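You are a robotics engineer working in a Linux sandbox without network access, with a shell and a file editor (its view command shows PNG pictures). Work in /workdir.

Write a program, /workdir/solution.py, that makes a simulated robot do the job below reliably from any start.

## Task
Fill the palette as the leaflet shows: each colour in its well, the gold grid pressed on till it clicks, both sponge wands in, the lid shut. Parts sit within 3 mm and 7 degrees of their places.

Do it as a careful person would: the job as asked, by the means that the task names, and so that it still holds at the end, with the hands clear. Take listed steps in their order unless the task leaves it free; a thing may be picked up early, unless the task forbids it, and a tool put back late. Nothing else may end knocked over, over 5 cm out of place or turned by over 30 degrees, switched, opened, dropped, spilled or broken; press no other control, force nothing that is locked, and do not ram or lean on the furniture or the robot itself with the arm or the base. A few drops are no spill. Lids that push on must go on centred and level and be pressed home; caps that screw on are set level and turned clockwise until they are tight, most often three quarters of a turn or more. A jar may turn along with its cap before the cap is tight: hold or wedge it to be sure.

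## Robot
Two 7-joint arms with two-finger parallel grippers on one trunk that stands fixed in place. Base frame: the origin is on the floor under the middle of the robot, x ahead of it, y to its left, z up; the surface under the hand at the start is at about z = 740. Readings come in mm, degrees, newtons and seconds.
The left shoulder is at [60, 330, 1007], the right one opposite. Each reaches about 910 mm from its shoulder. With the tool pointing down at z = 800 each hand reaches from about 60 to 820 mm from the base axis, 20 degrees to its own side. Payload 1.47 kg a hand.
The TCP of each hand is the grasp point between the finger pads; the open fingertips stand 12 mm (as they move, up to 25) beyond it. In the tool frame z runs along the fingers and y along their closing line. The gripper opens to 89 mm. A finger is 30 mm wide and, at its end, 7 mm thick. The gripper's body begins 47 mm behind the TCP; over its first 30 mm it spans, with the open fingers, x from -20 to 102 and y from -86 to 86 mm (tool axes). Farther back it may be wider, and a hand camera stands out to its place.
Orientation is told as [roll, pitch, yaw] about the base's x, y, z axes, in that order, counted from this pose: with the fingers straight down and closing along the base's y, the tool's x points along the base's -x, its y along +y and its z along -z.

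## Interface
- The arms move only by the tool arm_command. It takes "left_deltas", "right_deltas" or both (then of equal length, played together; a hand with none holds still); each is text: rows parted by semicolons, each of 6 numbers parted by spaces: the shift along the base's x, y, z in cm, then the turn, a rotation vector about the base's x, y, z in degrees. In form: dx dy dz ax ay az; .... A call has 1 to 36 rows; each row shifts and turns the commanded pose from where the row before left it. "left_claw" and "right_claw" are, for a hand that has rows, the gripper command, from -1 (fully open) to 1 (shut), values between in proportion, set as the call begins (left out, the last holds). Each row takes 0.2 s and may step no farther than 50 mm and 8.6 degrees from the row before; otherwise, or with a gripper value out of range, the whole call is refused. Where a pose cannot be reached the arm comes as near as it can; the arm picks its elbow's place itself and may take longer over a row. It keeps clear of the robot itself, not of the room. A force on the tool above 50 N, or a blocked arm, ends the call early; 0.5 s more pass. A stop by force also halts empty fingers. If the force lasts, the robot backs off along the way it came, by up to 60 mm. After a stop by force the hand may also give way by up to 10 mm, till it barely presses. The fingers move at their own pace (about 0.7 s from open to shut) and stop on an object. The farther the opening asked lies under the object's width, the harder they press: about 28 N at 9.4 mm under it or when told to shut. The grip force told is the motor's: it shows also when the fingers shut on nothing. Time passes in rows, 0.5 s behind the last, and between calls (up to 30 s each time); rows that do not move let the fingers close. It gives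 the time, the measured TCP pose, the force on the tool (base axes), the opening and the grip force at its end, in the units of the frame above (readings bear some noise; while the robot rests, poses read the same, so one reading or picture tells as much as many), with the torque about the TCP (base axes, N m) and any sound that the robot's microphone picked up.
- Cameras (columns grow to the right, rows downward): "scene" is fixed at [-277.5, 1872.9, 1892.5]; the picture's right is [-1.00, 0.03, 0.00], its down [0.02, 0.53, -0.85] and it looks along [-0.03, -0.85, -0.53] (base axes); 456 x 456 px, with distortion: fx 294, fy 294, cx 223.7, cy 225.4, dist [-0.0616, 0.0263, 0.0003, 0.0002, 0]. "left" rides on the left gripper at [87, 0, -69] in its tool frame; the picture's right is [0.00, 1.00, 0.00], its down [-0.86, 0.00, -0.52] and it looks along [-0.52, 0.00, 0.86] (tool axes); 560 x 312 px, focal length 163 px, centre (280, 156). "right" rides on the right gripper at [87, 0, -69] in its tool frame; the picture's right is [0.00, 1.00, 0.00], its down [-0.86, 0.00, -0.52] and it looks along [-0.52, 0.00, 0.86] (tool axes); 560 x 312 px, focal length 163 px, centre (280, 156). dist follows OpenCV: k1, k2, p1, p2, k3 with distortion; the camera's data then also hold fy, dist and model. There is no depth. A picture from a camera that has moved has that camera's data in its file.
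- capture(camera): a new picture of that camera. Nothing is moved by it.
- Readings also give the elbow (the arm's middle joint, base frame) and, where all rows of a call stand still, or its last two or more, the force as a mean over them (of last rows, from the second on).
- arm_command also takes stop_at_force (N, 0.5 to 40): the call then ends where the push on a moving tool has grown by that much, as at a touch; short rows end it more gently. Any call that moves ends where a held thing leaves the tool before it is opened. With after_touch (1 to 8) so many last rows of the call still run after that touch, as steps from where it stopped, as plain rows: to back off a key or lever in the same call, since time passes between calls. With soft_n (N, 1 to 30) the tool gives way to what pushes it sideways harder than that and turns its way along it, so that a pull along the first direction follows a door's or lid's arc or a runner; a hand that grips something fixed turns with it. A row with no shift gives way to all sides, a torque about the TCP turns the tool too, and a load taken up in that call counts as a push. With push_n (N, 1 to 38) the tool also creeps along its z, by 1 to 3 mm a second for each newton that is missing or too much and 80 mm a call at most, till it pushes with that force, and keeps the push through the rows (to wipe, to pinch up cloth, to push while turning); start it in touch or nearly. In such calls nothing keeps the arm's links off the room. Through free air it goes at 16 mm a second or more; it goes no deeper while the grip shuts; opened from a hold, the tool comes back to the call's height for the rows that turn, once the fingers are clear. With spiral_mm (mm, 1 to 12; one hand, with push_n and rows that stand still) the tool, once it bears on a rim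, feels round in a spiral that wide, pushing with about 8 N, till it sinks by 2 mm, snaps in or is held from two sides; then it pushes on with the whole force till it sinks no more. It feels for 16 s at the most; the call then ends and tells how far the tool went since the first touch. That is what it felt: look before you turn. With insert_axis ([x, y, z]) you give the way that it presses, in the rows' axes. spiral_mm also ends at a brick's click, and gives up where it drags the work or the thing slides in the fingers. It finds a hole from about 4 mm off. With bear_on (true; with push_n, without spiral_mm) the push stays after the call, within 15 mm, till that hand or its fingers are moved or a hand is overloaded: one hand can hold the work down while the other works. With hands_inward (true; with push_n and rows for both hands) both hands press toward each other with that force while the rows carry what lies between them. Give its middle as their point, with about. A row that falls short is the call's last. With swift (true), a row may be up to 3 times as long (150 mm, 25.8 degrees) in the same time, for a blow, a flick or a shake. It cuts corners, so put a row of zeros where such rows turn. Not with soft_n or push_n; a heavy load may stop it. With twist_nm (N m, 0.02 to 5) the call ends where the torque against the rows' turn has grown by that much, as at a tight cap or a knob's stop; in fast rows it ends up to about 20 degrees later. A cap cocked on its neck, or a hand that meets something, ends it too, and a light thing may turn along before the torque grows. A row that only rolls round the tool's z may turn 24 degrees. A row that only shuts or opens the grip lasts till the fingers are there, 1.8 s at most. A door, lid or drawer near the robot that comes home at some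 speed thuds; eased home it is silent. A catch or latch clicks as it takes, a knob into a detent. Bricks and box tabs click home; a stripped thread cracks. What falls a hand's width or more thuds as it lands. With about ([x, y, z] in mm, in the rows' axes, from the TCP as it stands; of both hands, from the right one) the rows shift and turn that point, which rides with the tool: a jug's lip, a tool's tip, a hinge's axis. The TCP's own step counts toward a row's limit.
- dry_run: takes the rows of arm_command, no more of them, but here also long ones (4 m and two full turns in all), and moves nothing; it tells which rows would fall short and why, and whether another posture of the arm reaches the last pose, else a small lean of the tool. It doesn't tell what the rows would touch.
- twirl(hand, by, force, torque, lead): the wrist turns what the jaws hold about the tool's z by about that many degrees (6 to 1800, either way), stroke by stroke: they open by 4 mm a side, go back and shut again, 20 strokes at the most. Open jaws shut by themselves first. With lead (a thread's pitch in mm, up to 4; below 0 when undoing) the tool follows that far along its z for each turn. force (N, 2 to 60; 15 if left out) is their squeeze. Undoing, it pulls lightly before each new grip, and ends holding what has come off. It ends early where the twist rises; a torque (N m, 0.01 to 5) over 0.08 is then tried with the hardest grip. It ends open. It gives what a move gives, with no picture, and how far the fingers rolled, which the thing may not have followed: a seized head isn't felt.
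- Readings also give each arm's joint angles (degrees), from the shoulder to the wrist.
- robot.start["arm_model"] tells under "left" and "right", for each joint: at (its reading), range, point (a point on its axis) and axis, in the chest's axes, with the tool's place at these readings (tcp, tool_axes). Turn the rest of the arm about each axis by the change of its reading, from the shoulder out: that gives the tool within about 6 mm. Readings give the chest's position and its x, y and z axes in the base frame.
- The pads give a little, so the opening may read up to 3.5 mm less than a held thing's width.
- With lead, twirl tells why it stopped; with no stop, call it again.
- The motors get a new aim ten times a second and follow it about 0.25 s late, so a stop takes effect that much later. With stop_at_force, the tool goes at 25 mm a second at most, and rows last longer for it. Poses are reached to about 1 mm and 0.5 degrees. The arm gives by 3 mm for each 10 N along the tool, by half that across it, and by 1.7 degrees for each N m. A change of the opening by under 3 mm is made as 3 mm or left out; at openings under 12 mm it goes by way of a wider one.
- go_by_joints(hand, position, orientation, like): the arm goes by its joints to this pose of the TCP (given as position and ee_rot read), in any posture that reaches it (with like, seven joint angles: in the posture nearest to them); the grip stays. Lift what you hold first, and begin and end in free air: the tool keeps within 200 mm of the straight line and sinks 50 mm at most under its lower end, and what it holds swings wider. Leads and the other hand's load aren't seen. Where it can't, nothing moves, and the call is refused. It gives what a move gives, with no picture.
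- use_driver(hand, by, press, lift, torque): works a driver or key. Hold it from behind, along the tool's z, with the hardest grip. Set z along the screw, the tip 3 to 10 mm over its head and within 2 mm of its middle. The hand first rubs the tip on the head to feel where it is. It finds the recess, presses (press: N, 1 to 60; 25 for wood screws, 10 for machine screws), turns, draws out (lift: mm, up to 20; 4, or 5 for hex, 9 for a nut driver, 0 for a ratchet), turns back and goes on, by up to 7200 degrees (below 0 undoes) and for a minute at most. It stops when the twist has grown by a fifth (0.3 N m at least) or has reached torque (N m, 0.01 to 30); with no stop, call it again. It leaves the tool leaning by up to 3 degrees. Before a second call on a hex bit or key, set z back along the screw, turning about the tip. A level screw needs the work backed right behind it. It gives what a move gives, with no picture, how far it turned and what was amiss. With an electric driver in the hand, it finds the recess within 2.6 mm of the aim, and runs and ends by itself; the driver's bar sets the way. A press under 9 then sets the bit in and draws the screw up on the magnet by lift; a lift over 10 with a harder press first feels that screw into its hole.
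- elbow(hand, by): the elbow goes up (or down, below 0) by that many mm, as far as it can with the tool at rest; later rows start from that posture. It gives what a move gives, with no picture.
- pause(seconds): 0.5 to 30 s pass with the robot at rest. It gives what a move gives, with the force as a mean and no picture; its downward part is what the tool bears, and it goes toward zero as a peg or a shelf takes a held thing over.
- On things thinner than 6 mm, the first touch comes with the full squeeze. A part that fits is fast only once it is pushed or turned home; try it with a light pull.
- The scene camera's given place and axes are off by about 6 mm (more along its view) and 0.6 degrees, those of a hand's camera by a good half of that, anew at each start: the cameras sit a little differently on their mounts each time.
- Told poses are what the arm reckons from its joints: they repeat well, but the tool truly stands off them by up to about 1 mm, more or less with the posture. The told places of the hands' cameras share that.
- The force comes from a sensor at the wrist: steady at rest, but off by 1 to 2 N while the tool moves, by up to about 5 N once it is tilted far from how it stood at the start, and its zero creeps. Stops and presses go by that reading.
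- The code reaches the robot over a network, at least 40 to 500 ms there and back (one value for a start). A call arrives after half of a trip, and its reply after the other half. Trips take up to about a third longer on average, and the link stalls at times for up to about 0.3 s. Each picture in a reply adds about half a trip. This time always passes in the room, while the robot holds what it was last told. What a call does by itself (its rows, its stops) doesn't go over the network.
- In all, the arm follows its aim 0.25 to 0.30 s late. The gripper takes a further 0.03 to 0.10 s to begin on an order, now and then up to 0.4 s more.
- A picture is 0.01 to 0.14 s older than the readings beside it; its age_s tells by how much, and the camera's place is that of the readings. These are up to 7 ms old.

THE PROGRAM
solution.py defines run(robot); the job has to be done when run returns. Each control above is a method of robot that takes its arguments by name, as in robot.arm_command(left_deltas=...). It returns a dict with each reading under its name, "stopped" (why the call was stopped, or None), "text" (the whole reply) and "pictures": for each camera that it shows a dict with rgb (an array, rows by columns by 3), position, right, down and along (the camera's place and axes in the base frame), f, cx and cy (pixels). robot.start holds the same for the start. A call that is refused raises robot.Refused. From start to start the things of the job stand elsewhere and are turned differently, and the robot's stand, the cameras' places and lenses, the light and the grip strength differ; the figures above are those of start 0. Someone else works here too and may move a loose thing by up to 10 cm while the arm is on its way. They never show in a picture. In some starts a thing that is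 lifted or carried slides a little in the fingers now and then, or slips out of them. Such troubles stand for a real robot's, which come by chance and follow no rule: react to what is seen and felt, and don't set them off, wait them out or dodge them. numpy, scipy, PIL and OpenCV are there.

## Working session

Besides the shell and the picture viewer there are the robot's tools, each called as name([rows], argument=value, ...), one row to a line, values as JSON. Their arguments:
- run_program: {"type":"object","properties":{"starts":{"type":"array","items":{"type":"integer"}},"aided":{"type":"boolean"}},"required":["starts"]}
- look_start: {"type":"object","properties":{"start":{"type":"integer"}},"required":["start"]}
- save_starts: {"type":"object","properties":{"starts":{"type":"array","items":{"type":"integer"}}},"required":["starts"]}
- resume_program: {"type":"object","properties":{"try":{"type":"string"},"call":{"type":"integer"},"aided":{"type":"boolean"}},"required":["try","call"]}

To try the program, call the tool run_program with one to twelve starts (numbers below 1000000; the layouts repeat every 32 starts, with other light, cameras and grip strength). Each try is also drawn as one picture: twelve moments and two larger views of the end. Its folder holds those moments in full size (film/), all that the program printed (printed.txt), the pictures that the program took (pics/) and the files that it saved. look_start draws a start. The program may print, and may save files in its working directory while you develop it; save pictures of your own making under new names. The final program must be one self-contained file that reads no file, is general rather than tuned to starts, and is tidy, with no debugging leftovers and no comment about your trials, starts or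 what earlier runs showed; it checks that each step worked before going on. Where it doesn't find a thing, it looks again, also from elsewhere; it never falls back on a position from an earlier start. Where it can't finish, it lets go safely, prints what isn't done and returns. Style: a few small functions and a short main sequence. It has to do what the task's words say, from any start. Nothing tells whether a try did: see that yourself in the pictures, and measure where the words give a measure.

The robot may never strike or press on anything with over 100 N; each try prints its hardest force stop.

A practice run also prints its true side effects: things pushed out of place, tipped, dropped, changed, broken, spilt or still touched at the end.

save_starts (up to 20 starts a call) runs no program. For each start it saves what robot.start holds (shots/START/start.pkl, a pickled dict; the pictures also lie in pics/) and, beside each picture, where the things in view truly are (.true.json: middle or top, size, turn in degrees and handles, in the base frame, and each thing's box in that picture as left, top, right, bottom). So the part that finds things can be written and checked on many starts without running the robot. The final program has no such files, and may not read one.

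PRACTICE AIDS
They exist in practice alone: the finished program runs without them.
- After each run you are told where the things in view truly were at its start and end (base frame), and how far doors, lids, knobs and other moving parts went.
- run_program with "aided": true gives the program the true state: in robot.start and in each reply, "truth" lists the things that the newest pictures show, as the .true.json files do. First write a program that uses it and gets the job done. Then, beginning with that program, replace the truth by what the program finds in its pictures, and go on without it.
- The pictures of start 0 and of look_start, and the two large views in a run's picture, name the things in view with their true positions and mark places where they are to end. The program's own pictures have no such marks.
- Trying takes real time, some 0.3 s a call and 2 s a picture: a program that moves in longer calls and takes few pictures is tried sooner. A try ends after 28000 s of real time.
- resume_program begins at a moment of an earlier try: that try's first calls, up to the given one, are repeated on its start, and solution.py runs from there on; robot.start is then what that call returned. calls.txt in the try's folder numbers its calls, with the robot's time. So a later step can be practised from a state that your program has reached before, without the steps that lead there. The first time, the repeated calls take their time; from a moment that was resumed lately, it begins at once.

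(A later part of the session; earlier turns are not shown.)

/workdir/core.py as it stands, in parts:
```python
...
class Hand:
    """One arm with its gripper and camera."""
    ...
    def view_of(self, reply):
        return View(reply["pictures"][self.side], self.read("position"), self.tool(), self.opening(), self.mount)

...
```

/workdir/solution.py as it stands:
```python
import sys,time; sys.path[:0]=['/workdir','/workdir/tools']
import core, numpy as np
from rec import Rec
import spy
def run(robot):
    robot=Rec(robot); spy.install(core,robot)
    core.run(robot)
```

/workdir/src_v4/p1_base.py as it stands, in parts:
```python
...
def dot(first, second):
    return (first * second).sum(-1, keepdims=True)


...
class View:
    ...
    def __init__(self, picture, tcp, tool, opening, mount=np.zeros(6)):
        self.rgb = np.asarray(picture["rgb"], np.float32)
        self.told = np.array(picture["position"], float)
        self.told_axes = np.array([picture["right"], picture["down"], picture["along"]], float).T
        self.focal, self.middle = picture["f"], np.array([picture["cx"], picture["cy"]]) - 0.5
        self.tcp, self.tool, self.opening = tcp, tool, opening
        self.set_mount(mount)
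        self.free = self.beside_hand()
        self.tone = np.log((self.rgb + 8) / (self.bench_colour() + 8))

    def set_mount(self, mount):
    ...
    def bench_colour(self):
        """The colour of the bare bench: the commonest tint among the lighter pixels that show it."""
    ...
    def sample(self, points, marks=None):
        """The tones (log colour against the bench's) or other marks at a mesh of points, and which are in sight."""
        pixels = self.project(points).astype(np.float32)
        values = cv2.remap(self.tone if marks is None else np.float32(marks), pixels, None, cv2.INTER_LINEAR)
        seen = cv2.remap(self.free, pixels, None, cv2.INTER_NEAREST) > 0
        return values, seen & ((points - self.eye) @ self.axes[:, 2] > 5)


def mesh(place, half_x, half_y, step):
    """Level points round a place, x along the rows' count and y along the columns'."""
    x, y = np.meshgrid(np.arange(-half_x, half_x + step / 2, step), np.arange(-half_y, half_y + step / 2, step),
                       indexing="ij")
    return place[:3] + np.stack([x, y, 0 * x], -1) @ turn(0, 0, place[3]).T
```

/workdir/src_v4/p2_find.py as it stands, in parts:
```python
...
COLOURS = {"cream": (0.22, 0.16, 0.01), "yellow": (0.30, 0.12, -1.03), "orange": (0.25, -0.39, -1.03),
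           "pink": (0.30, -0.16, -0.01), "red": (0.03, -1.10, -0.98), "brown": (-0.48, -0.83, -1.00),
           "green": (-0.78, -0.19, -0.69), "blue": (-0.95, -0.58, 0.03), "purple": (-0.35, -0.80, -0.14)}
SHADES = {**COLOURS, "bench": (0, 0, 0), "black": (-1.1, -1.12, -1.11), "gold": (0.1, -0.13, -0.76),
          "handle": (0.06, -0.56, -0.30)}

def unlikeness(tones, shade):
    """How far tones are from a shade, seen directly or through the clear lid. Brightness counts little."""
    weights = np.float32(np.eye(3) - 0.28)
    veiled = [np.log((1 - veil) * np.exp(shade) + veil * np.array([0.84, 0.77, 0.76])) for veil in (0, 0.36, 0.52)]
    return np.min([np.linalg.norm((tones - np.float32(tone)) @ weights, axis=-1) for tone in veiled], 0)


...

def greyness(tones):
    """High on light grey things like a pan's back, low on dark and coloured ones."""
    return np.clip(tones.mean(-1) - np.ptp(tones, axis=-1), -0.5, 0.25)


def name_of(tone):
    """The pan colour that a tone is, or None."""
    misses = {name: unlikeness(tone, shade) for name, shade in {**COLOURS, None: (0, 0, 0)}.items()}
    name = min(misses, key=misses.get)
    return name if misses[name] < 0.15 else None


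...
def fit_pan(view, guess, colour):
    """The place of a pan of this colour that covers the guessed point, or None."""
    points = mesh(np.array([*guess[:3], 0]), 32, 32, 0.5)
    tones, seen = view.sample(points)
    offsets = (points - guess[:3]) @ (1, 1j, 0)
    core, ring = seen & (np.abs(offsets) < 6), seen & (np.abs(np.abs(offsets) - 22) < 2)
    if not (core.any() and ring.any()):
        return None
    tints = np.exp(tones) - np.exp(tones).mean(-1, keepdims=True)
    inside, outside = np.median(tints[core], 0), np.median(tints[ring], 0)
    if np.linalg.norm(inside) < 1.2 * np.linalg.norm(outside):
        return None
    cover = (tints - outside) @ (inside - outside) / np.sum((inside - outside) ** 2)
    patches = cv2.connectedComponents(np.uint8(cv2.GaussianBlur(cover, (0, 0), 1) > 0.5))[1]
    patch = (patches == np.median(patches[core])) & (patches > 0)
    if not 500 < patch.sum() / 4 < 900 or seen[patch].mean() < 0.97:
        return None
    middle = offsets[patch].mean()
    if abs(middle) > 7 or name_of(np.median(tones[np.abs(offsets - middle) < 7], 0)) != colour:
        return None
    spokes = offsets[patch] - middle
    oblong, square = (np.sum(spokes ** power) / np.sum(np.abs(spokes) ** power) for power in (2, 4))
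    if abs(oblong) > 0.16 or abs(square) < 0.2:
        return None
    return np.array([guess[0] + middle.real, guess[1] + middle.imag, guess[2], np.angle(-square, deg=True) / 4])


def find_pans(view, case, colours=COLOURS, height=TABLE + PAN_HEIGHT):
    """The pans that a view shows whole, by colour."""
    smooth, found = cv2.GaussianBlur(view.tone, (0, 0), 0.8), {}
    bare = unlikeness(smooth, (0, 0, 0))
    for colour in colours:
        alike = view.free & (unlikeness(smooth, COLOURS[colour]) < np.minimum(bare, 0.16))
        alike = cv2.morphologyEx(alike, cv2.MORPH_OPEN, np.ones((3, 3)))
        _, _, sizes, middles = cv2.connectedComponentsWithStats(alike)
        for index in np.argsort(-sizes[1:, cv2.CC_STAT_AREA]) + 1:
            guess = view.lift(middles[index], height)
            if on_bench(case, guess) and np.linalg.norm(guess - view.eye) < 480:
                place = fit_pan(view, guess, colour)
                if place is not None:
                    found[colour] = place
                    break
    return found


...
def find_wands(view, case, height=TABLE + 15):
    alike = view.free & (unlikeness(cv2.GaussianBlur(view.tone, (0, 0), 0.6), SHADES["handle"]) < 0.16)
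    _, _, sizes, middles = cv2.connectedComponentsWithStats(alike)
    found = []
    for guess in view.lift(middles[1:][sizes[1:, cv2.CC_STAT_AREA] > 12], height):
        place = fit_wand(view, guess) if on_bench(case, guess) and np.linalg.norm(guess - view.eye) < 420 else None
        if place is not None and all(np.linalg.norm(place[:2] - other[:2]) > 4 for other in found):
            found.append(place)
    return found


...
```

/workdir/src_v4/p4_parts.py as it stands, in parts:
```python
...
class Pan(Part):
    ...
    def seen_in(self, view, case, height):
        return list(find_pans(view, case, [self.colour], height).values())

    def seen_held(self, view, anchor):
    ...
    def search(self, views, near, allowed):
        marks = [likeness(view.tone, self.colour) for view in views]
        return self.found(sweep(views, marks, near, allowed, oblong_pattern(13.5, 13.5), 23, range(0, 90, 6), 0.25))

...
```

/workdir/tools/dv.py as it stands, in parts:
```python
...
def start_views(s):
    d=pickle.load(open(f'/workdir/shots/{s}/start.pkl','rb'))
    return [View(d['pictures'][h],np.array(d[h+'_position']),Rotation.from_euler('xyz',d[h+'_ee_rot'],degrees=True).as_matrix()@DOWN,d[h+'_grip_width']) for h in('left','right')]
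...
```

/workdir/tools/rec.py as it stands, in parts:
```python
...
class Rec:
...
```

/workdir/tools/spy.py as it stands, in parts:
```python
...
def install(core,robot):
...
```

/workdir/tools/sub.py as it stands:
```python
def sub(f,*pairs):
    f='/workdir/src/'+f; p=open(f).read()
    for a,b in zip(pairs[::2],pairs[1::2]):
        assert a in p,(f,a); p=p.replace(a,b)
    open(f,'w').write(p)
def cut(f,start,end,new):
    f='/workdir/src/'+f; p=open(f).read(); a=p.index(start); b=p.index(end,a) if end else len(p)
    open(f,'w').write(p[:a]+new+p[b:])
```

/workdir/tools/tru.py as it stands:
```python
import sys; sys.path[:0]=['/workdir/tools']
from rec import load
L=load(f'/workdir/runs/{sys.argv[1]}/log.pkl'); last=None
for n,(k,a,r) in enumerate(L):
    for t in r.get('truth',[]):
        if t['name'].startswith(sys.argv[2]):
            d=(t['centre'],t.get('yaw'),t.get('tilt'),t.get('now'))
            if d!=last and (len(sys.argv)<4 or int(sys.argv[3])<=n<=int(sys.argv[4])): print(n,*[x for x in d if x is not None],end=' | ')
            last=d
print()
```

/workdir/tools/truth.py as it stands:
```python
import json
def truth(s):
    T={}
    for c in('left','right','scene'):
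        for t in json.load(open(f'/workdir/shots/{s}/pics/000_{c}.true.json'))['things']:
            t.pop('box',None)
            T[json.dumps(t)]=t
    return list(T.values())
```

```bash
cd /workdir; python - <<'E'
import sys; sys.path.insert(0,'tools')
from sub import *
sub('p1_base.py','''        self.tone = np.log((self.rgb + 8) / (self.bench_colour() + 8))
''','''        bench = self.bench_colour() + 8
        self.tone, self.ceiling = np.log((self.rgb + 8) / bench), np.log(255 / bench)
''','''        return values, seen & ((points - self.eye) @ self.axes[:, 2] > 5)
''','''        return values, seen & ((points - self.eye) @ self.axes[:, 2] > 5)

    def dazzled_at(self, points):
        """Whether all of a mesh of points is so bright that its colour is lost."""
        tones, seen = self.sample(points)
        return bool(np.all(seen & ((tones - self.ceiling).mean(-1) > -0.05)))
''')
cut('p2_find.py','def unlikeness','def greyness','''def unlikeness(tones, shade, ceiling):
    """How far tones are from a shade, seen directly or through the clear lid.

    Brightness counts little, and a channel at the camera's ceiling may truly be any higher.
    """
    weights, sound = np.float32(np.eye(3) - 0.28), np.float32(tones < ceiling)
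    shares, nearest = sound / np.maximum(sound.sum(-1, keepdims=True), 1), np.inf
    for veil in (0, 0.36, 0.52):
        misses = tones - np.float32(np.log((1 - veil) * np.exp(shade) + veil * np.array([0.84, 0.77, 0.76])))
        misses += (1 - sound) * np.maximum(dot(misses, shares) - misses, 0)
        nearest = np.minimum(nearest, np.linalg.norm(misses @ weights, axis=-1))
    return nearest


def likeness(view, name):
    """From -1 to 1: how much nearer a view's tones are to one shade than to any other."""
    own = unlikeness(view.tone, SHADES[name], view.ceiling)
    other = np.min([unlikeness(view.tone, shade, view.ceiling) for key, shade in SHADES.items() if key != name], 0)
    return (other - own) / np.maximum(other + own, 0.1)


''')
sub('p2_find.py','def name_of(tone):','def name_of(tone, ceiling):','unlikeness(tone, shade) for','unlikeness(tone, shade, ceiling) for',
'name_of(np.median(tones[np.abs(offsets - middle) < 7], 0)) != colour','name_of(np.median(tones[np.abs(offsets - middle) < 7], 0), view.ceiling) != colour',
'unlikeness(smooth, (0, 0, 0))','unlikeness(smooth, (0, 0, 0), view.ceiling)','unlikeness(smooth, COLOURS[colour])','unlikeness(smooth, COLOURS[colour], view.ceiling)',
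'0.6), SHADES["handle"])','0.6), SHADES["handle"], view.ceiling)','np.linalg.norm(inside) < 1.2 *','np.linalg.norm(inside) <= 1.2 *')
sub('p4_parts.py','likeness(view.tone,','likeness(view,','''        return list(find_pans(view, case, [self.colour], height).values())
''','''        """The pan's place in a view. Where the camera is dazzled by its face, that is the place already known."""
        found = list(find_pans(view, case, [self.colour], height).values())
        return found or [self.place] * (self.place is not None and view.dazzled_at(mesh(self.place, 10, 10, 2)))
''')
E
cat > /tmp/tt.py <<'E'
import sys; sys.path.insert(0,'/workdir/tools')
from dv import *
import time
v=start_views(0)[0]; t=time.process_time(); find_pans(v,np.array([500,-100,752,0.])); print(time.process_time()-t); t=time.process_time(); likeness(v,'red'); print(time.process_time()-t, v.ceiling.dtype)
E
python /tmp/tt.py
python tools/t52.py '029_start30*' 280 & python tools/t52.py '035_start10[56789]*' 280 > /tmp/o2.txt; wait; cat /tmp/o2.txt
```

```text
0.28601665
0.32632640600000007 float32
300 left: case 0.0 leaf 0 [] right: case 0.0 leaf 0 []
301 left: case 0.0 leaf 0 ['pink~4'] right: case 0.2 leaf 0 []
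302 left: case 0.0 leaf 0 ['pink'] right: case 0.1 leaf 0 []
303 left: case 0.0 leaf 0 [] right: case 0.2 leaf 0 ['cream']
304 left: case 0.0 leaf 0 ['gold~10'] right: case 0.2 leaf 0 []
305 left: case 0.0 leaf -2 [] right: case 0.3 leaf 0 []
306 left: case 0.0 leaf 0 [] right: case 0.1 leaf 0 []
307 left: case 0.0 leaf 0 [] right: case 0.2 leaf 0 []
308 left: case 0.0 leaf 0 [] right: case 0.2 leaf 0 []
309 left: case 0.0 leaf 0 [] right: case 0.2 leaf 2 []
1054 left: case 0.0 leaf 0 [] right: case 0.4 leaf 0 []
1060 left: case 0.0 leaf 0 [] right: case 0.1 leaf 0 []
1063 left: case 0.0 leaf 0 ['pink~4'] right: case 0.2 leaf 0 []
1064 left: case 0.0 leaf -2 [] right: case 0.2 leaf -2 []
1071 left: case 0.0 leaf 0 [] right: case 0.4 leaf 0 ['cream']
1081 left: case 0.0 leaf 0 [] right: case 0.1 leaf 2 []
1091 left: case 0.0 leaf 0 [] right: case 0.2 leaf 0 []
```

```bash
cd /workdir; cat > tools/dazsol.py <<'E'
import sys,time; sys.path[:0]=['/workdir','/workdir/tools']
import core, numpy as np
from rec import Rec
import spy
class Daz:
    def __init__(s,r):
        s._r=r; s.Refused=r.Refused
        H={h:core.Hand(r,h) for h in('left','right')}
        lv={h:H[h].view_of(r.start).bench_colour().mean() for h in H}
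        s.side=('left','right')[int(round(r.start['left_position'][0]*10))%2]
        s.g=1 if max(lv.values())>230 else 265/lv[s.side]
        print('dazzled',s.side,round(float(s.g),2))
        s.start=s.fix(r.start)
    def fix(s,r):
        p=r.get('pictures',{}).get(s.side)
        if p is not None: p['rgb']=np.clip(np.asarray(p['rgb'])*s.g,0,255).astype(np.uint8)
        return r
    def __getattr__(s,k): return lambda **a: s.fix(getattr(s._r,k)(**a))
def run(robot):
    robot=Rec(Daz(robot)); spy.install(core,robot)
    core.run(robot)
E
cp tools/dazsol.py solution.py; python tools/dv.py
```

```text
(no output)
```

run_program(starts=[1043,302,303,1071,1100,1101], aided=true)

```text
start 1043: the program ran to its end; ended at 797 s after 399 calls; force stops 0; side effects: none; picture: runs/037_start1043/film.png
truly, at the start (base frame, mm): cream colour pan middle [636.0, -192.0, 744.0], turned -51.0 degrees; yellow colour pan middle [491.0, -218.0, 744.0], turned 81.0 degrees; orange colour pan middle [385.0, -305.0, 744.0], turned 35.0 degrees; pink colour pan middle [357.0, 16.0, 744.0], turned 151.0 degrees; red colour pan middle [363.0, -78.0, 744.0], turned -38.0 degrees; brown colour pan middle [401.0, 146.0, 744.0], turned -167.0 degrees; green colour pan middle [362.0, -248.0, 744.0], turned 89.0 degrees; blue colour pan middle [689.0, 52.0, 744.0], turned 92.0 degrees; purple colour pan middle [411.0, 200.0, 744.0], turned -163.0 degrees; sponge wand middle [590.0, -272.0, 755.0], turned 154.0 degrees; sponge wand middle [630.0, -292.0, 755.0], turned 154.0 degrees; gold grid middle [621.0, 169.0, 744.0], turned 32.0 degrees; palette lid middle [631.0, -70.0, 839.0], turned to 112.0 degrees (shut 0.0, open 112.0); palette case middle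 [522.0, -70.0, 754.0], turned -90.0 degrees; applicator rest middle [609.0, -281.0, 748.0], turned -116.0 degrees; balm stick middle [346.0, 300.0, 771.0], turned -84.0 degrees
truly, at the end (base frame, mm): cream colour pan middle [575.0, -32.0, 752.0], turned 90.0 degrees; yellow colour pan middle [574.0, -70.0, 752.0], turned 90.0 degrees; orange colour pan middle [574.0, -109.0, 752.0], turned 90.0 degrees; pink colour pan middle [537.0, -32.0, 752.0], turned 180.0 degrees; red colour pan middle [537.0, -71.0, 752.0], turned 0.0 degrees; brown colour pan middle [537.0, -108.0, 752.0], turned -90.0 degrees; green colour pan middle [498.0, -32.0, 752.0], turned 90.0 degrees; blue colour pan middle [498.0, -70.0, 752.0], turned 0.0 degrees; purple colour pan middle [498.0, -108.0, 752.0], turned 90.0 degrees; sponge wand middle [451.0, -70.0, 754.0], turned 180.0 degrees; sponge wand middle [466.0, -70.0, 754.0], turned 180.0 degrees; gold grid middle [537.0, -70.0, 756.0], turned 0.0 degrees; palette lid middle [519.0, -70.0, 762.0], turned to -0.0 degrees (shut 0.0, open 112.0); palette case middle [523.0, -70.0, 754.0], turned -90.0 degrees; applicator rest middle [610.0, -282.0, 748.0], turned -117.0 degrees; balm stick middle [346.0, 300.0, 771.0], turned -84.0 degrees
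truly, parts that move: palette lid turns from 0 (shut) to 112 (open) degrees: 112 at the start, -0 to 112 on the way, -0 at the end
dazzled right 1.0
[43] the cream pan has moved in the fingers
[52] the cream pan is not where it was
[219] the right hand was stopped in row 7 (right hand): the held thing left the tool

start 302: the program ran to its end; ended at 587 s after 326 calls; force stops 0; side effects: none; picture: runs/037_start302/film.png
truly, at the start (base frame, mm): cream colour pan middle [341.0, 63.0, 744.0], turned -143.0 degrees; yellow colour pan middle [374.0, -332.0, 744.0], turned 86.0 degrees; orange colour pan middle [624.0, -208.0, 744.0], turned -46.0 degrees; pink colour pan middle [446.0, 242.0, 744.0], turned 144.0 degrees; red colour pan middle [358.0, -195.0, 744.0], turned -140.0 degrees; brown colour pan middle [502.0, -228.0, 744.0], turned -115.0 degrees; green colour pan middle [332.0, 0.0, 744.0], turned -149.0 degrees; blue colour pan middle [454.0, 70.0, 744.0], turned 36.0 degrees; purple colour pan middle [533.0, 241.0, 744.0], turned 65.0 degrees; sponge wand middle [481.0, -318.0, 755.0], turned 172.0 degrees; sponge wand middle [524.0, -324.0, 755.0], turned 172.0 degrees; gold grid middle [570.0, 126.0, 744.0], turned 175.0 degrees; serum bottle middle [476.0, 300.0, 778.0], turned -84.0 degrees; palette lid middle [631.0, -70.0, 839.0], turned to 112.0 degrees (shut 0.0, open 112.0); cream jar middle [411.0, 300.0, 760.0], turned -84.0 degrees; balm stick middle [346.0, 300.0, 771.0], turned -84.0 degrees
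truly, at the end (base frame, mm): cream colour pan middle [575.0, -31.0, 752.0], turned -90.0 degrees; yellow colour pan middle [575.0, -69.0, 752.0], turned 180.0 degrees; orange colour pan middle [575.0, -107.0, 752.0], turned 0.0 degrees; pink colour pan middle [537.0, -31.0, 752.0], turned -180.0 degrees; red colour pan middle [537.0, -69.0, 752.0], turned -90.0 degrees; brown colour pan middle [537.0, -107.0, 752.0], turned -90.0 degrees; green colour pan middle [499.0, -31.0, 752.0], turned -90.0 degrees; blue colour pan middle [499.0, -69.0, 752.0], turned 90.0 degrees; purple colour pan middle [499.0, -107.0, 752.0], turned 90.0 degrees; sponge wand middle [467.0, -69.0, 754.0], turned 180.0 degrees; sponge wand middle [451.0, -68.0, 754.0], turned -180.0 degrees; gold grid middle [537.0, -70.0, 756.0], turned 180.0 degrees; palette lid middle [519.0, -70.0, 762.0], turned to -0.0 degrees (shut 0.0, open 112.0); palette case middle [523.0, -70.0, 754.0], turned -90.0 degrees; balm stick middle [346.0, 300.0, 771.0], turned -84.0 degrees; leaflet middle [830.0, -26.0, 873.0], turned -80.0 degrees
truly, parts that move: palette lid turns from 0 (shut) to 112 (open) degrees: 112 at the start, -0 to 112 on the way, -0 at the end
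dazzled right 1.73
[267] the gold grid does not sit right

start 303: the program ran to its end; ended at 1089 s after 538 calls; force stops 0; side effects: none; picture: runs/037_start303/film.png
truly, at the start (base frame, mm): cream colour pan middle [621.0, -71.0, 744.0], turned 160.0 degrees; yellow colour pan middle [278.0, -225.0, 744.0], turned 153.0 degrees; orange colour pan middle [246.0, -59.0, 744.0], turned 127.0 degrees; pink colour pan middle [231.0, 125.0, 744.0], turned -179.0 degrees; red colour pan middle [301.0, 26.0, 744.0], turned -55.0 degrees; brown colour pan middle [419.0, 195.0, 744.0], turned 120.0 degrees; green colour pan middle [371.0, -224.0, 744.0], turned 39.0 degrees; blue colour pan middle [241.0, 67.0, 744.0], turned -72.0 degrees; purple colour pan middle [438.0, 119.0, 744.0], turned -148.0 degrees; sponge wand middle [515.0, -275.0, 755.0], turned 164.0 degrees; sponge wand middle [557.0, -287.0, 755.0], turned 164.0 degrees; gold grid middle [551.0, 154.0, 744.0], turned -3.0 degrees; applicator rest middle [535.0, -281.0, 748.0], turned -106.0 degrees; palette lid middle [531.0, -70.0, 839.0], turned to 112.0 degrees (shut 0.0, open 112.0); palette case middle [422.0, -70.0, 754.0], turned -90.0 degrees; serum bottle middle [376.0, 300.0, 778.0], turned -84.0 degrees
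truly, at the end (base frame, mm): cream colour pan middle [475.0, -31.0, 752.0], turned 180.0 degrees; yellow colour pan middle [474.0, -69.0, 752.0], turned 180.0 degrees; orange colour pan middle [475.0, -107.0, 752.0], turned 90.0 degrees; pink colour pan middle [436.0, -31.0, 752.0], turned 180.0 degrees; red colour pan middle [436.0, -69.0, 752.0], turned 180.0 degrees; brown colour pan middle [437.0, -107.0, 752.0], turned 91.0 degrees; green colour pan middle [399.0, -31.0, 752.0], turned 91.0 degrees; blue colour pan middle [399.0, -69.0, 752.0], turned -90.0 degrees; purple colour pan middle [398.0, -108.0, 752.0], turned -90.0 degrees; sponge wand middle [366.0, -69.0, 754.0], turned 180.0 degrees; sponge wand middle [351.0, -69.0, 754.0], turned 180.0 degrees; gold grid middle [437.0, -69.0, 756.0], turned 0.0 degrees; palette lid middle [419.0, -69.0, 762.0], turned to -0.0 degrees (shut 0.0, open 112.0); palette case middle [423.0, -69.0, 754.0], turned -90.0 degrees; gift tray middle [376.0, 460.0, 758.0], turned -90.0 degrees; serum bottle middle [376.0, 300.0, 778.0], turned -84.0 degrees
truly, parts that move: palette lid turns from 0 (shut) to 112 (open) degrees: 112 at the start, -0 to 112 on the way, -0 at the end
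dazzled right 1.9
[64] the cream pan is not to be found
[106] the fingers missed the cream pan
[142] the cream pan is not to be found
[177] the cream pan is not to be found
[212] the cream pan is not to be found

start 1071: the program ran to its end; ended at 681 s after 325 calls; force stops 0; side effects: none; picture: runs/037_start1071/film.png
truly, at the start (base frame, mm): cream colour pan middle [621.0, -71.0, 744.0], turned 160.0 degrees; yellow colour pan middle [278.0, -225.0, 744.0], turned 153.0 degrees; orange colour pan middle [246.0, -59.0, 744.0], turned 127.0 degrees; pink colour pan middle [231.0, 125.0, 744.0], turned -179.0 degrees; red colour pan middle [301.0, 26.0, 744.0], turned -55.0 degrees; brown colour pan middle [419.0, 195.0, 744.0], turned 120.0 degrees; green colour pan middle [371.0, -224.0, 744.0], turned 39.0 degrees; blue colour pan middle [241.0, 67.0, 744.0], turned -72.0 degrees; purple colour pan middle [438.0, 119.0, 744.0], turned -148.0 degrees; sponge wand middle [515.0, -275.0, 755.0], turned 164.0 degrees; sponge wand middle [557.0, -287.0, 755.0], turned 164.0 degrees; gold grid middle [551.0, 154.0, 744.0], turned -3.0 degrees; palette lid middle [531.0, -70.0, 839.0], turned to 112.0 degrees (shut 0.0, open 112.0); palette case middle [422.0, -70.0, 754.0], turned -90.0 degrees; applicator rest middle [535.0, -281.0, 748.0], turned -106.0 degrees; serum bottle middle [376.0, 300.0, 778.0], turned -84.0 degrees
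truly, at the end (base frame, mm): cream colour pan middle [474.0, -31.0, 752.0], turned -180.0 degrees; yellow colour pan middle [474.0, -70.0, 752.0], turned 180.0 degrees; orange colour pan middle [474.0, -108.0, 752.0], turned 90.0 degrees; pink colour pan middle [436.0, -32.0, 752.0], turned 90.0 degrees; red colour pan middle [437.0, -70.0, 752.0], turned 180.0 degrees; brown colour pan middle [437.0, -108.0, 752.0], turned 90.0 degrees; green colour pan middle [398.0, -31.0, 752.0], turned 90.0 degrees; blue colour pan middle [398.0, -70.0, 752.0], turned -90.0 degrees; purple colour pan middle [398.0, -108.0, 752.0], turned -90.0 degrees; sponge wand middle [351.0, -69.0, 754.0], turned 0.0 degrees; sponge wand middle [366.0, -68.0, 754.0], turned 180.0 degrees; gold grid middle [437.0, -70.0, 756.0], turned 0.0 degrees; palette lid middle [419.0, -69.0, 762.0], turned to -0.0 degrees (shut 0.0, open 112.0); palette case middle [423.0, -69.0, 754.0], turned -90.0 degrees; gift tray middle [376.0, 460.0, 758.0], turned -90.0 degrees; serum bottle middle [376.0, 300.0, 778.0], turned -84.0 degrees
truly, parts that move: palette lid turns from 0 (shut) to 112 (open) degrees: 112 at the start, -0 to 112 on the way, -0 at the end
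dazzled right 1.57
[116] the pink pan is not where it was

start 1100: the program ran to its end; ended at 511 s after 303 calls; force stops 0; side effects: none; picture: runs/037_start1100/film.png
truly, at the start (base frame, mm): cream colour pan middle [401.0, -71.0, 744.0], turned -164.0 degrees; yellow colour pan middle [422.0, -238.0, 744.0], turned 121.0 degrees; orange colour pan middle [661.0, -460.0, 744.0], turned 7.0 degrees; pink colour pan middle [458.0, -129.0, 744.0], turned 94.0 degrees; red colour pan middle [477.0, -243.0, 744.0], turned -167.0 degrees; brown colour pan middle [423.0, 100.0, 744.0], turned 142.0 degrees; green colour pan middle [731.0, -246.0, 744.0], turned -5.0 degrees; blue colour pan middle [466.0, 30.0, 744.0], turned -136.0 degrees; purple colour pan middle [605.0, -247.0, 744.0], turned 48.0 degrees; sponge wand middle [566.0, -340.0, 755.0], turned -160.0 degrees; sponge wand middle [608.0, -325.0, 755.0], turned -160.0 degrees; gold grid middle [597.0, 114.0, 744.0], turned -28.0 degrees; balm stick middle [396.0, 250.0, 771.0], turned -84.0 degrees; cream jar middle [461.0, 250.0, 760.0], turned -84.0 degrees; applicator rest middle [586.0, -333.0, 748.0], turned -70.0 degrees; serum bottle middle [526.0, 250.0, 778.0], turned -84.0 degrees
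truly, at the end (base frame, mm): cream colour pan middle [625.0, -81.0, 752.0], turned -180.0 degrees; yellow colour pan middle [624.0, -119.0, 752.0], turned -90.0 degrees; orange colour pan middle [624.0, -157.0, 752.0], turned 90.0 degrees; pink colour pan middle [586.0, -81.0, 752.0], turned 90.0 degrees; red colour pan middle [586.0, -119.0, 752.0], turned -90.0 degrees; brown colour pan middle [586.0, -157.0, 752.0], turned 180.0 degrees; green colour pan middle [549.0, -81.0, 752.0], turned 0.0 degrees; blue colour pan middle [549.0, -119.0, 752.0], turned -90.0 degrees; purple colour pan middle [549.0, -157.0, 752.0], turned 90.0 degrees; sponge wand middle [501.0, -120.0, 754.0], turned -180.0 degrees; sponge wand middle [517.0, -120.0, 754.0], turned -180.0 degrees; gold grid middle [587.0, -119.0, 756.0], turned 0.0 degrees; palette lid middle [569.0, -119.0, 762.0], turned to -0.0 degrees (shut 0.0, open 112.0); palette case middle [573.0, -119.0, 754.0], turned -90.0 degrees; applicator rest middle [586.0, -333.0, 748.0], turned -70.0 degrees; leaflet middle [879.0, -242.0, 873.0], turned -91.0 degrees
truly, parts that move: palette lid turns from 0 (shut) to 112 (open) degrees: 112 at the start, -0 to 112 on the way, -0 at the end
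dazzled left 1.75

start 1101: the program ran to its end; ended at 632 s after 321 calls; force stops 0; side effects: none; picture: runs/037_start1101/film.png
truly, at the start (base frame, mm): cream colour pan middle [387.0, -99.0, 744.0], turned 72.0 degrees; yellow colour pan middle [342.0, -189.0, 744.0], turned -27.0 degrees; orange colour pan middle [462.0, -241.0, 744.0], turned -23.0 degrees; pink colour pan middle [512.0, 167.0, 744.0], turned 126.0 degrees; red colour pan middle [330.0, -74.0, 744.0], turned 14.0 degrees; brown colour pan middle [381.0, 12.0, 744.0], turned -19.0 degrees; green colour pan middle [436.0, -326.0, 744.0], turned -55.0 degrees; blue colour pan middle [675.0, -74.0, 744.0], turned 168.0 degrees; purple colour pan middle [368.0, 220.0, 744.0], turned 109.0 degrees; sponge wand middle [610.0, -303.0, 755.0], turned -151.0 degrees; sponge wand middle [649.0, -282.0, 755.0], turned -151.0 degrees; gold grid middle [634.0, 152.0, 744.0], turned 9.0 degrees; palette lid middle [631.0, -70.0, 839.0], turned to 112.0 degrees (shut 0.0, open 112.0); palette case middle [522.0, -70.0, 754.0], turned -90.0 degrees; serum bottle middle [476.0, 300.0, 778.0], turned -84.0 degrees; cream jar middle [411.0, 300.0, 760.0], turned -84.0 degrees
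truly, at the end (base frame, mm): cream colour pan middle [575.0, -31.0, 752.0], turned 90.0 degrees; yellow colour pan middle [575.0, -69.0, 752.0], turned 0.0 degrees; orange colour pan middle [575.0, -108.0, 752.0], turned 0.0 degrees; pink colour pan middle [536.0, -31.0, 752.0], turned 180.0 degrees; red colour pan middle [537.0, -70.0, 752.0], turned 0.0 degrees; brown colour pan middle [537.0, -107.0, 752.0], turned 0.0 degrees; green colour pan middle [499.0, -31.0, 752.0], turned 0.0 degrees; blue colour pan middle [499.0, -69.0, 752.0], turned -90.0 degrees; purple colour pan middle [499.0, -108.0, 752.0], turned 0.0 degrees; sponge wand middle [466.0, -69.0, 754.0], turned -180.0 degrees; sponge wand middle [451.0, -69.0, 754.0], turned 0.0 degrees; gold grid middle [537.0, -69.0, 756.0], turned 0.0 degrees; palette lid middle [519.0, -69.0, 762.0], turned to -0.0 degrees (shut 0.0, open 112.0); palette case middle [523.0, -69.0, 754.0], turned -90.0 degrees; balm stick middle [346.0, 300.0, 771.0], turned -84.0 degrees; leaflet middle [841.0, -85.0, 873.0], turned -88.0 degrees
truly, parts that move: palette lid turns from 0 (shut) to 112 (open) degrees: 112 at the start, -0 to 112 on the way, -0 at the end
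dazzled right 1.87
```

```bash
cd /workdir; cp -r src src_v5; cat tools/tr.sh; sh tools/tr.sh 035_start1091 222 240 170; echo; sh tools/tr.sh 035_start1054 112 128 170
```

```text
#!/bin/bash
# tr.sh run from to [width]
awk -v a=$2 -v b=$3 '$1 ~ /^[0-9]+$/ {n=$1} n>=a && n<=b {print}' /workdir/runs/$1/trace.txt | sed 's/ cpu .*//; s/| J.*//' | grep -v "^# > sight\|capture\|^# < [a-z_]* None *$" | cut -c1-${4:-170}
222 arm r 3 claw=-1.0 454.6 [609.5,-68.1,829.8] [0.2,-0.3,0.5] F[0.0,-0.1,0.0] w 88.3   
# > remeasure . (.)
# < remeasure None [584.2, -67.7, 752.0, 0.1]
# > take . gold grid@[600.6, 125.0, 748.0, 46.5]
224 arm r 35 claw=-0.05 463.7 [576.8,120.5,806.3] [-0.2,-0.1,123.4] F[0.3,0.2,0.0] w 46.7   
225 arm r 5 claw=-0.05 465.7 [572.3,122.8,802.1] [-0.3,-0.1,91.8] F[0.4,0.4,-0.2] w 46.7   
# < sight [598.7, 123.7, 748.0, 46.5] 
227 arm r 3  468.0 [570.7,122.2,783.1] [0.1,-0.1,91.4] F[0.2,-0.1,-0.2] w 46.7   
228 arm r 16 saf=4.0 472.2 [571.4,122.3,761.2] [0.0,-0.1,91.4] F[0.1,-0.2,2.6] w 46.7   
229 arm r 2  473.5 [571.3,122.4,766.9] [0.1,-0.1,91.4] F[0.5,0.3,-0.2] w 46.7   
230 arm r 2  474.9 [571.2,123.2,766.7] [0.1,-0.1,91.4] F[0.3,-0.1,-0.2] w 46.7   
231 arm r 2  476.4 [572.0,122.8,767.8] [0.0,0.4,91.9] F[0.1,0.2,0.0] w 46.7   
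232 arm r 3 claw=0.28 478.2 [572.4,123.5,770.7] [-0.3,0.1,91.9] F[1.0,0.9,3.0] w 32.1   
# PRINT the fingers missed the gold grid
# > recover .
233 arm r 3 claw=-0.05 480.0 [572.5,122.0,769.0] [-0.3,0.1,91.9] F[0.8,0.1,2.3] w 46.7   
234 arm r 4  481.8 [572.3,122.8,795.3] [-0.3,0.1,91.9] F[0.5,0.1,-0.2] w 46.7   
235 arm r 2  483.1 [572.1,122.9,798.1] [-0.3,0.1,91.9] F[0.0,0.4,-0.2] w 46.7   
# > look_for . gold grid@None
236 arm r 3 claw=-1.0 484.7 [600.6,125.1,839.1] [0.0,0.2,84.8] F[0.3,0.2,-0.3] w 88.8   
238 arm r 13 claw=-1.0 489.0 [600.9,125.1,839.6] [0.1,0.1,175.0] F[0.3,0.3,-0.2] w 88.8   
240 arm r 13 claw=-1.0 493.2 [600.4,125.0,839.7] [0.1,0.0,-95.0] F[0.5,-0.2,0.1] w 88.8   

112 arm r 3 claw=0.01 239.3 [573.1,-107.3,808.5] [0.0,-0.2,0.2] F[0.4,0.2,0.3] w 44.1   
# < sight [572.4, -107.0, 756.0, -1.0] 
# > take . pink pan@[489.2, 75.7, 748.0, 4.7]
114 arm r 6 claw=0.01 242.4 [489.0,75.7,801.8] [0.0,0.3,4.8] F[0.4,0.2,0.3] w 44.1   
# < sight [488.5, 75.1, 748.0, 4.9] 
116 arm r 3  244.6 [488.8,75.6,782.3] [0.0,0.3,4.8] F[0.2,0.3,0.3] w 44.1   
117 arm r 16 saf=4.0 248.5 [488.8,75.1,762.8] [0.0,0.3,5.3] F[0.3,0.2,0.7] w 44.1 STOP 15 (right hand): the force on the tool changed by as much as was   
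118 arm r 1  249.6 [488.9,75.2,762.8] [0.0,0.2,5.2] F[-0.2,0.0,2.4] w 44.5   
119 arm r 2  250.8 [487.8,75.2,765.4] [0.0,0.2,4.7] F[0.3,0.3,0.3] w 44.1   
120 arm r 2  252.1 [488.9,75.2,766.8] [0.0,-0.3,4.7] F[0.3,0.4,0.3] w 44.1   
121 arm r 2  253.3 [488.9,75.2,766.8] [0.0,-0.3,5.2] F[0.3,0.4,0.3] w 44.1   
122 arm r 3 claw=0.55 255.3 [489.0,75.2,766.8] [0.0,0.2,5.2] F[0.5,0.5,0.3] w 19.9   
# PRINT the fingers missed the pink pan
# > recover .
123 arm r 3 claw=0.28 256.9 [489.0,75.2,766.8] [0.0,0.2,5.2] F[0.4,0.4,0.2] w 31.9   
124 arm r 4  258.6 [488.6,74.8,799.0] [0.0,0.2,5.2] F[0.5,0.3,0.1] w 31.9   
# > look_for . pink pan@None
125 arm r 35 claw=-1.0 266.5 [488.5,75.3,839.8] [-0.1,-0.3,96.1] F[0.4,0.3,0.3] w 88.7   
126 arm r 2 claw=-1.0 267.7 [488.6,75.1,840.2] [0.0,-0.3,88.4] F[0.4,0.0,0.3] w 88.7   
128 arm r 13 claw=-1.0 271.7 [488.1,75.3,839.7] [0.0,-0.1,178.6] F[0.3,0.3,0.3] w 88.7   
```

```bash
cd /workdir; python tools/tru.py 035_start1091 gold 215 250; python tools/tru.py 035_start1054 pink 105 135; python tools/tru.py 035_start1071 pink; grep -n "PRINT" runs/035_start1071/trace.txt
```

```text
232 [601.0, 124.0, 744.0] -43.0 0 | 233 [594.0, 123.0, 744.0] -43.0 0 | 
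116 [522.0, 161.0, 744.0] -89.0 0 | 
0 [231.0, 125.0, 744.0] -179.0 0 | 142 [231.0, 125.0, 744.0] -180.0 0 | 143 [230.0, 125.0, 778.0] -180.0 0 | 144 [435.0, -34.0, 782.0] 90.0 0 | 145 [435.0, -34.0, 763.0] 90.0 0 | 147 [436.0, -37.0, 754.0] 92.0 8 | 201 [436.0, -37.0, 754.0] 92.0 9 | 204 [436.0, -37.0, 754.0] 92.0 8 | 219 [436.0, -36.0, 754.0] 90.0 8 | 221 [436.0, -32.0, 752.0] 90.0 0 | 337 [436.0, -33.0, 752.0] 90.0 0 | 338 [437.0, -33.0, 752.0] 90.0 0 | 348 [437.0, -32.0, 752.0] 90.0 0 | 
202:# PRINT the pink pan is not where it was
238:# PRINT the pink pan has moved in the fingers
287:# PRINT the fingers can't get down to the pink pan
```

```bash
cd /workdir; grep -E "^(22[4-9]|23[0-5]) " runs/035_start1091/trace.txt | cut -c1-200; sh tools/tr.sh 035_start1071 138 222 150
```

```text
224 arm r 35 claw=-0.05 463.7 [576.8,120.5,806.3] [-0.2,-0.1,123.4] F[0.3,0.2,0.0] w 46.7   | J[54,56,-24,62,22,65,88]
225 arm r 5 claw=-0.05 465.7 [572.3,122.8,802.1] [-0.3,-0.1,91.8] F[0.4,0.4,-0.2] w 46.7   | J[58,57,-28,63,26,65,118]
226 capture right taken
227 arm r 3  468.0 [570.7,122.2,783.1] [0.1,-0.1,91.4] F[0.2,-0.1,-0.2] w 46.7   | J[57,58,-28,64,26,64,118]
228 arm r 16 saf=4.0 472.2 [571.4,122.3,761.2] [0.0,-0.1,91.4] F[0.1,-0.2,2.6] w 46.7   | J[57,60,-27,64,27,62,118]
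229 arm r 2  473.5 [571.3,122.4,766.9] [0.1,-0.1,91.4] F[0.5,0.3,-0.2] w 46.7   | J[57,60,-27,64,27,62,118]
230 arm r 2  474.9 [571.2,123.2,766.7] [0.1,-0.1,91.4] F[0.3,-0.1,-0.2] w 46.7   | J[57,60,-27,63,27,62,118]
231 arm r 2  476.4 [572.0,122.8,767.8] [0.0,0.4,91.9] F[0.1,0.2,0.0] w 46.7   | J[57,60,-27,63,26,63,118]
232 arm r 3 claw=0.28 478.2 [572.4,123.5,770.7] [-0.3,0.1,91.9] F[1.0,0.9,3.0] w 32.1   | J[57,60,-27,63,26,62,118]
233 arm r 3 claw=-0.05 480.0 [572.5,122.0,769.0] [-0.3,0.1,91.9] F[0.8,0.1,2.3] w 46.7   | J[57,60,-27,64,26,62,118]
234 arm r 4  481.8 [572.3,122.8,795.3] [-0.3,0.1,91.9] F[0.5,0.1,-0.2] w 46.7   | J[57,58,-28,63,25,65,118]
235 arm r 2  483.1 [572.1,122.9,798.1] [-0.3,0.1,91.9] F[0.0,0.4,-0.2] w 46.7   | J[57,57,-28,63,25,65,118]
138 arm l 1  307.2 [231.2,123.5,764.0] [-0.1,0.2,90.7] F[-0.7,0.1,2.8] w 43.6   
139 arm l 2  308.8 [232.0,124.0,767.4] [-0.1,-0.3,90.7] F[-0.6,-0.4,-0.4] w 43.6   
140 arm l 2  310.2 [230.9,122.9,767.5] [0.4,0.2,90.7] F[-0.4,-0.1,0.2] w 43.6   
141 arm l 2  311.7 [231.8,124.0,767.4] [-0.1,0.2,90.7] F[-0.3,-0.5,0.2] w 43.6   
142 arm l 3 claw=0.55 314.0 [231.9,123.9,767.4] [-0.1,-0.3,90.7] F[-0.3,-0.7,-0.1] w 28.1   
143 arm l 4  315.9 [231.2,124.3,801.7] [-0.1,-0.3,90.7] F[-0.2,-0.7,0.5] w 28.1   
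# < take (left,G([0.2, 0.0, 19.4],0,0.0,0.0),[434.9, -33.9, 756.0, 0.1]) 
# > seat . left G([0.2, 0.0, 19.4],0,0.0,0.0)
144 arm l 13  319.5 [435.3,-33.8,808.7] [-0.1,0.0,0.2] F[-0.1,-0.5,0.0] w 28.1   
145 arm l 3  321.1 [435.1,-34.0,790.0] [-0.1,0.0,0.3] F[-0.2,-0.8,0.4] w 28.1   
# > seen_held pink pan@None . [0.2, 0.0, 19.4]
# PRINT the pink pan has moved in the fingers
# > recover .
147 arm l 3 claw=0.55 322.5 [435.2,-34.1,790.2] [-0.1,0.0,0.3] F[-0.4,-0.7,0.6] w 20.2 STOP 1 (left hand): the held thing left the tool; the commanded
148 arm l 3 claw=0.28 324.3 [435.2,-34.1,790.2] [-0.1,0.0,0.3] F[-0.5,-0.7,0.8] w 32.0   
149 arm l 3  325.9 [435.3,-34.0,813.2] [-0.2,0.0,0.3] F[-0.3,-0.3,0.8] w 32.0   
# > look_for . pink pan@None
150 arm l 2 claw=-1.0 327.9 [435.2,-33.8,839.8] [0.0,0.0,0.9] F[-0.4,-0.8,0.1] w 88.9   
152 arm l 13 claw=-1.0 332.1 [435.0,-34.0,840.3] [0.2,0.2,90.7] F[0.0,-0.7,0.1] w 88.9   
154 arm l 13 claw=-1.0 336.6 [374.6,-35.6,840.1] [0.1,0.0,-179.2] F[-0.1,-0.5,0.4] w 88.9   
156 arm l 13 claw=-1.0 340.8 [435.5,-34.3,839.5] [-0.1,-0.2,-89.3] F[-0.3,-0.7,0.7] w 88.9   
158 arm l 33 claw=-1.0 356.0 [323.5,119.5,938.7] [-0.2,-0.1,20.4] F[-0.2,-0.6,0.3] w 88.9   
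160 arm l 21 claw=-1.0 361.8 [453.4,99.7,959.5] [0.2,0.3,-179.7] F[-0.3,-0.5,0.4] w 88.9   
162 arm l 12 claw=-1.0 366.0 [342.7,109.4,888.8] [-0.1,-0.1,100.1] F[-0.5,-0.8,0.4] w 88.9   
164 arm l 13 claw=-1.0 370.3 [414.1,99.0,858.6] [-0.2,0.2,10.3] F[-0.2,-0.6,0.4] w 88.9   
166 arm l 14  374.9 [339.9,481.0,1018.9] [0.1,-0.2,108.2] F[-0.1,-0.6,0.3] w 88.9   
167 go_ r 1  376.5 [340.0,-329.9,1019.5] [0.2,0.1,-79.8] F[-0.5,-0.2,-0.4] w 43.9   
168 arm r 20 claw=-1.0 381.5 [343.6,-144.1,965.8] [0.2,0.0,139.3] F[-0.6,-0.1,0.0] w 88.6   
169 go_ r 1  383.3 [342.9,-144.5,965.2] [0.2,-0.1,139.4] F[-0.4,-0.2,-0.3] w 88.6   
170 arm r 7 claw=-1.0 385.7 [345.8,-91.8,951.0] [0.1,0.2,100.0] F[-0.7,-0.1,-0.2] w 88.6   
172 arm r 12 claw=-1.0 389.8 [475.5,-172.6,960.8] [0.1,0.0,-180.0] F[-0.7,-0.1,-0.2] w 88.6   
174 arm r 12 claw=-1.0 393.9 [324.7,-132.8,910.3] [0.0,-0.1,-99.7] F[-0.3,-0.2,-0.3] w 88.6   
176 go_ r 1  396.3 [324.8,-132.5,910.5] [-0.1,-0.1,-99.8] F[-0.5,-0.1,-0.3] w 88.6   
177 arm r 12 claw=-1.0 399.7 [415.3,-262.9,939.4] [0.2,0.1,-19.9] F[-0.7,0.0,0.0] w 88.6   
179 arm r 7 claw=-1.0 402.8 [304.1,-71.8,849.9] [-2.5,14.9,-9.9] F[0.3,-0.7,0.1] w 88.6   
181 arm r 5 claw=-1.0 405.6 [434.7,-72.8,829.9] [0.0,0.0,0.1] F[-0.7,-0.1,-0.5] w 88.6   
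# < look_for None pink pan@[443.1, -34.2, 748.0, 4.6] flat
# > take . pink pan@[443.1, -34.2, 748.0, 4.6]
183 arm r 3 claw=0.01 408.9 [442.8,-34.5,801.5] [0.1,-0.2,4.7] F[-0.5,0.0,-0.3] w 44.3   
# < sight [443.4, -36.4, 748.0, 4.9] 
185 arm r 3  411.4 [443.7,-36.8,782.5] [0.1,-0.2,4.7] F[-0.7,0.0,-0.4] w 44.3   
186 arm r 16 saf=4.0 413.3 [443.2,-36.5,779.5] [0.1,-0.2,4.7] F[-0.5,-0.5,0.4] w 44.3 STOP 5 (right hand): the force on the tool changed by as much as
187 arm r 1  414.6 [443.3,-36.4,779.4] [0.1,-0.3,4.7] F[-0.9,-0.4,2.2] w 44.3   
# PRINT the fingers can't get down to the pink pan
# > recover .
188 arm r 3 claw=-0.09 416.2 [443.3,-36.1,778.9] [0.0,-0.3,4.7] F[-1.3,-0.2,1.4] w 48.2   
189 arm r 4  417.9 [443.1,-37.0,812.2] [0.1,-0.3,4.7] F[-0.6,0.0,-0.3] w 48.2   
# > look_for . pink pan@None
190 arm r 35 claw=-1.0 426.2 [429.2,-91.0,839.6] [-0.1,0.0,122.3] F[-0.6,-0.3,-0.4] w 88.6   
191 arm r 7 claw=-1.0 428.6 [434.5,-93.8,839.7] [-0.1,0.5,83.1] F[-0.6,-0.3,-0.4] w 88.6   
193 arm r 13 claw=-1.0 432.9 [382.9,-25.7,839.3] [0.1,0.2,172.9] F[-0.5,-0.1,-0.2] w 88.6   
195 arm r 13 claw=-1.0 437.3 [435.0,-93.9,839.7] [0.0,0.1,-97.0] F[-0.5,-0.4,-0.2] w 88.6   
197 arm r 13 claw=-1.0 441.6 [441.8,-33.1,839.8] [-0.1,0.0,-7.3] F[-0.6,-0.1,-0.3] w 88.6   
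# < look_for None pink pan@[435.1, -37.2, 758.0, 6.0] askew
# > press . 0 38.00 4 5.00
199 arm r 2 claw=1.0 450.5 [433.9,-33.6,814.1] [0.2,0.2,0.3] F[-0.6,-0.2,-0.4] w 0.0   
200 arm r 3  452.1 [433.9,-33.5,790.8] [0.2,0.2,0.2] F[-0.5,0.1,0.0] w 0.0   
201 arm r 10 saf=3.0 454.7 [434.0,-33.3,782.2] [-0.3,-0.3,0.2] F[-0.4,-0.1,0.3] w 0.0 STOP 8 (right hand): the force on the tool changed by as much as
202 arm r 1  455.9 [433.9,-33.2,782.2] [-0.3,-0.3,0.2] F[-1.0,-0.5,2.5] w 0.0   
203 arm r 16 n=5.0 460.3 [434.0,-33.1,782.2] [-0.3,-0.3,0.2] F[-1.8,-1.2,4.8] w 0.0   
204 arm r 4  462.0 [433.6,-33.5,813.5] [-0.3,-0.3,0.2] F[-0.7,-0.1,-0.4] w 0.0   
# < press 1.50 
# > take . red pan@[301.0, 25.3, 748.0, 35.1]
205 arm r 8 claw=0.01 464.8 [300.8,25.6,800.2] [-0.1,0.3,-55.1] F[-0.5,-0.2,-0.2] w 43.9   
# < sight [301.1, 25.4, 748.0, 34.8] 
207 arm r 3  467.3 [300.8,25.6,781.3] [-0.1,0.3,-55.0] F[-0.4,-0.2,-0.3] w 43.9   
208 arm r 16 saf=4.0 471.5 [301.2,26.1,763.7] [0.2,0.0,-55.1] F[-0.5,0.0,0.3] w 44.3 STOP 16 (right hand): the force on the tool changed by as much as
209 arm r 1  472.7 [301.3,26.1,763.7] [0.2,0.0,-55.1] F[-0.6,-0.3,2.3] w 44.3   
210 arm r 2  474.1 [300.4,24.9,766.4] [0.3,0.0,-55.1] F[-0.6,-0.1,-0.5] w 43.9   
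211 arm r 2  475.6 [301.7,25.1,767.7] [-0.1,0.3,-55.1] F[-0.5,0.0,-0.1] w 43.9   
212 arm r 2  477.0 [301.6,26.0,767.7] [-0.4,-0.1,-55.6] F[-0.4,-0.1,-0.5] w 43.9   
213 arm r 3 claw=0.55 479.0 [301.6,25.9,767.7] [-0.4,-0.1,-55.6] F[-0.2,0.0,-0.3] w 28.1   
214 arm r 4  480.8 [300.7,25.4,801.5] [-0.2,-0.1,-55.0] F[-0.3,-0.2,-0.4] w 28.1   
# < take (right,G([-0.1, 0.0, 19.7],0,0.0,0.0),[435.0, -71.9, 756.0, 0.1]) 
# > seat . right G([-0.1, 0.0, 19.7],0,0.0,0.0)
215 arm r 8  483.4 [434.5,-72.9,810.0] [0.2,0.2,-0.3] F[-0.4,-0.1,0.0] w 28.1   
216 arm r 3  485.0 [434.6,-71.9,790.9] [0.2,0.2,0.2] F[-0.7,-0.2,-0.2] w 28.1   
# > seen_held red pan@None . [-0.1, 0.0, 19.7]
# < seen_held [0.3, 0.0, 19.7] 
# > remeasure . (.)
# < remeasure None [435.7, -70.4, 752.0, 0.0]
# > lower_home . right red pan@None G([0.3, 0.0, 19.7],0,0.0,0.0)
218 arm r 2  487.2 [435.8,-70.7,790.7] [0.2,0.2,0.2] F[-0.5,0.2,-0.3] w 28.1   
219 arm r 11 saf=3.0 490.7 [436.4,-70.6,776.9] [0.2,0.2,0.2] F[-0.4,0.1,0.4] w 28.1 STOP 11 (right hand): the force on the tool changed by as much as 
220 arm r 1  491.9 [436.1,-70.5,776.9] [0.2,0.1,0.1] F[1.0,-0.1,1.8] w 28.1   
# > release right G([0.3, 0.0, 19.7],0,0.0,0.0) [435.7, -70.4, 756.0, 0.0]
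221 arm r 3 claw=0.28 493.7 [435.6,-70.4,776.3] [0.1,0.1,0.2] F[-0.9,0.2,2.4] w 32.0   
222 arm r 4  495.5 [435.6,-70.2,809.6] [0.2,0.1,0.2] F[-0.6,0.0,-0.1] w 32.0   
```

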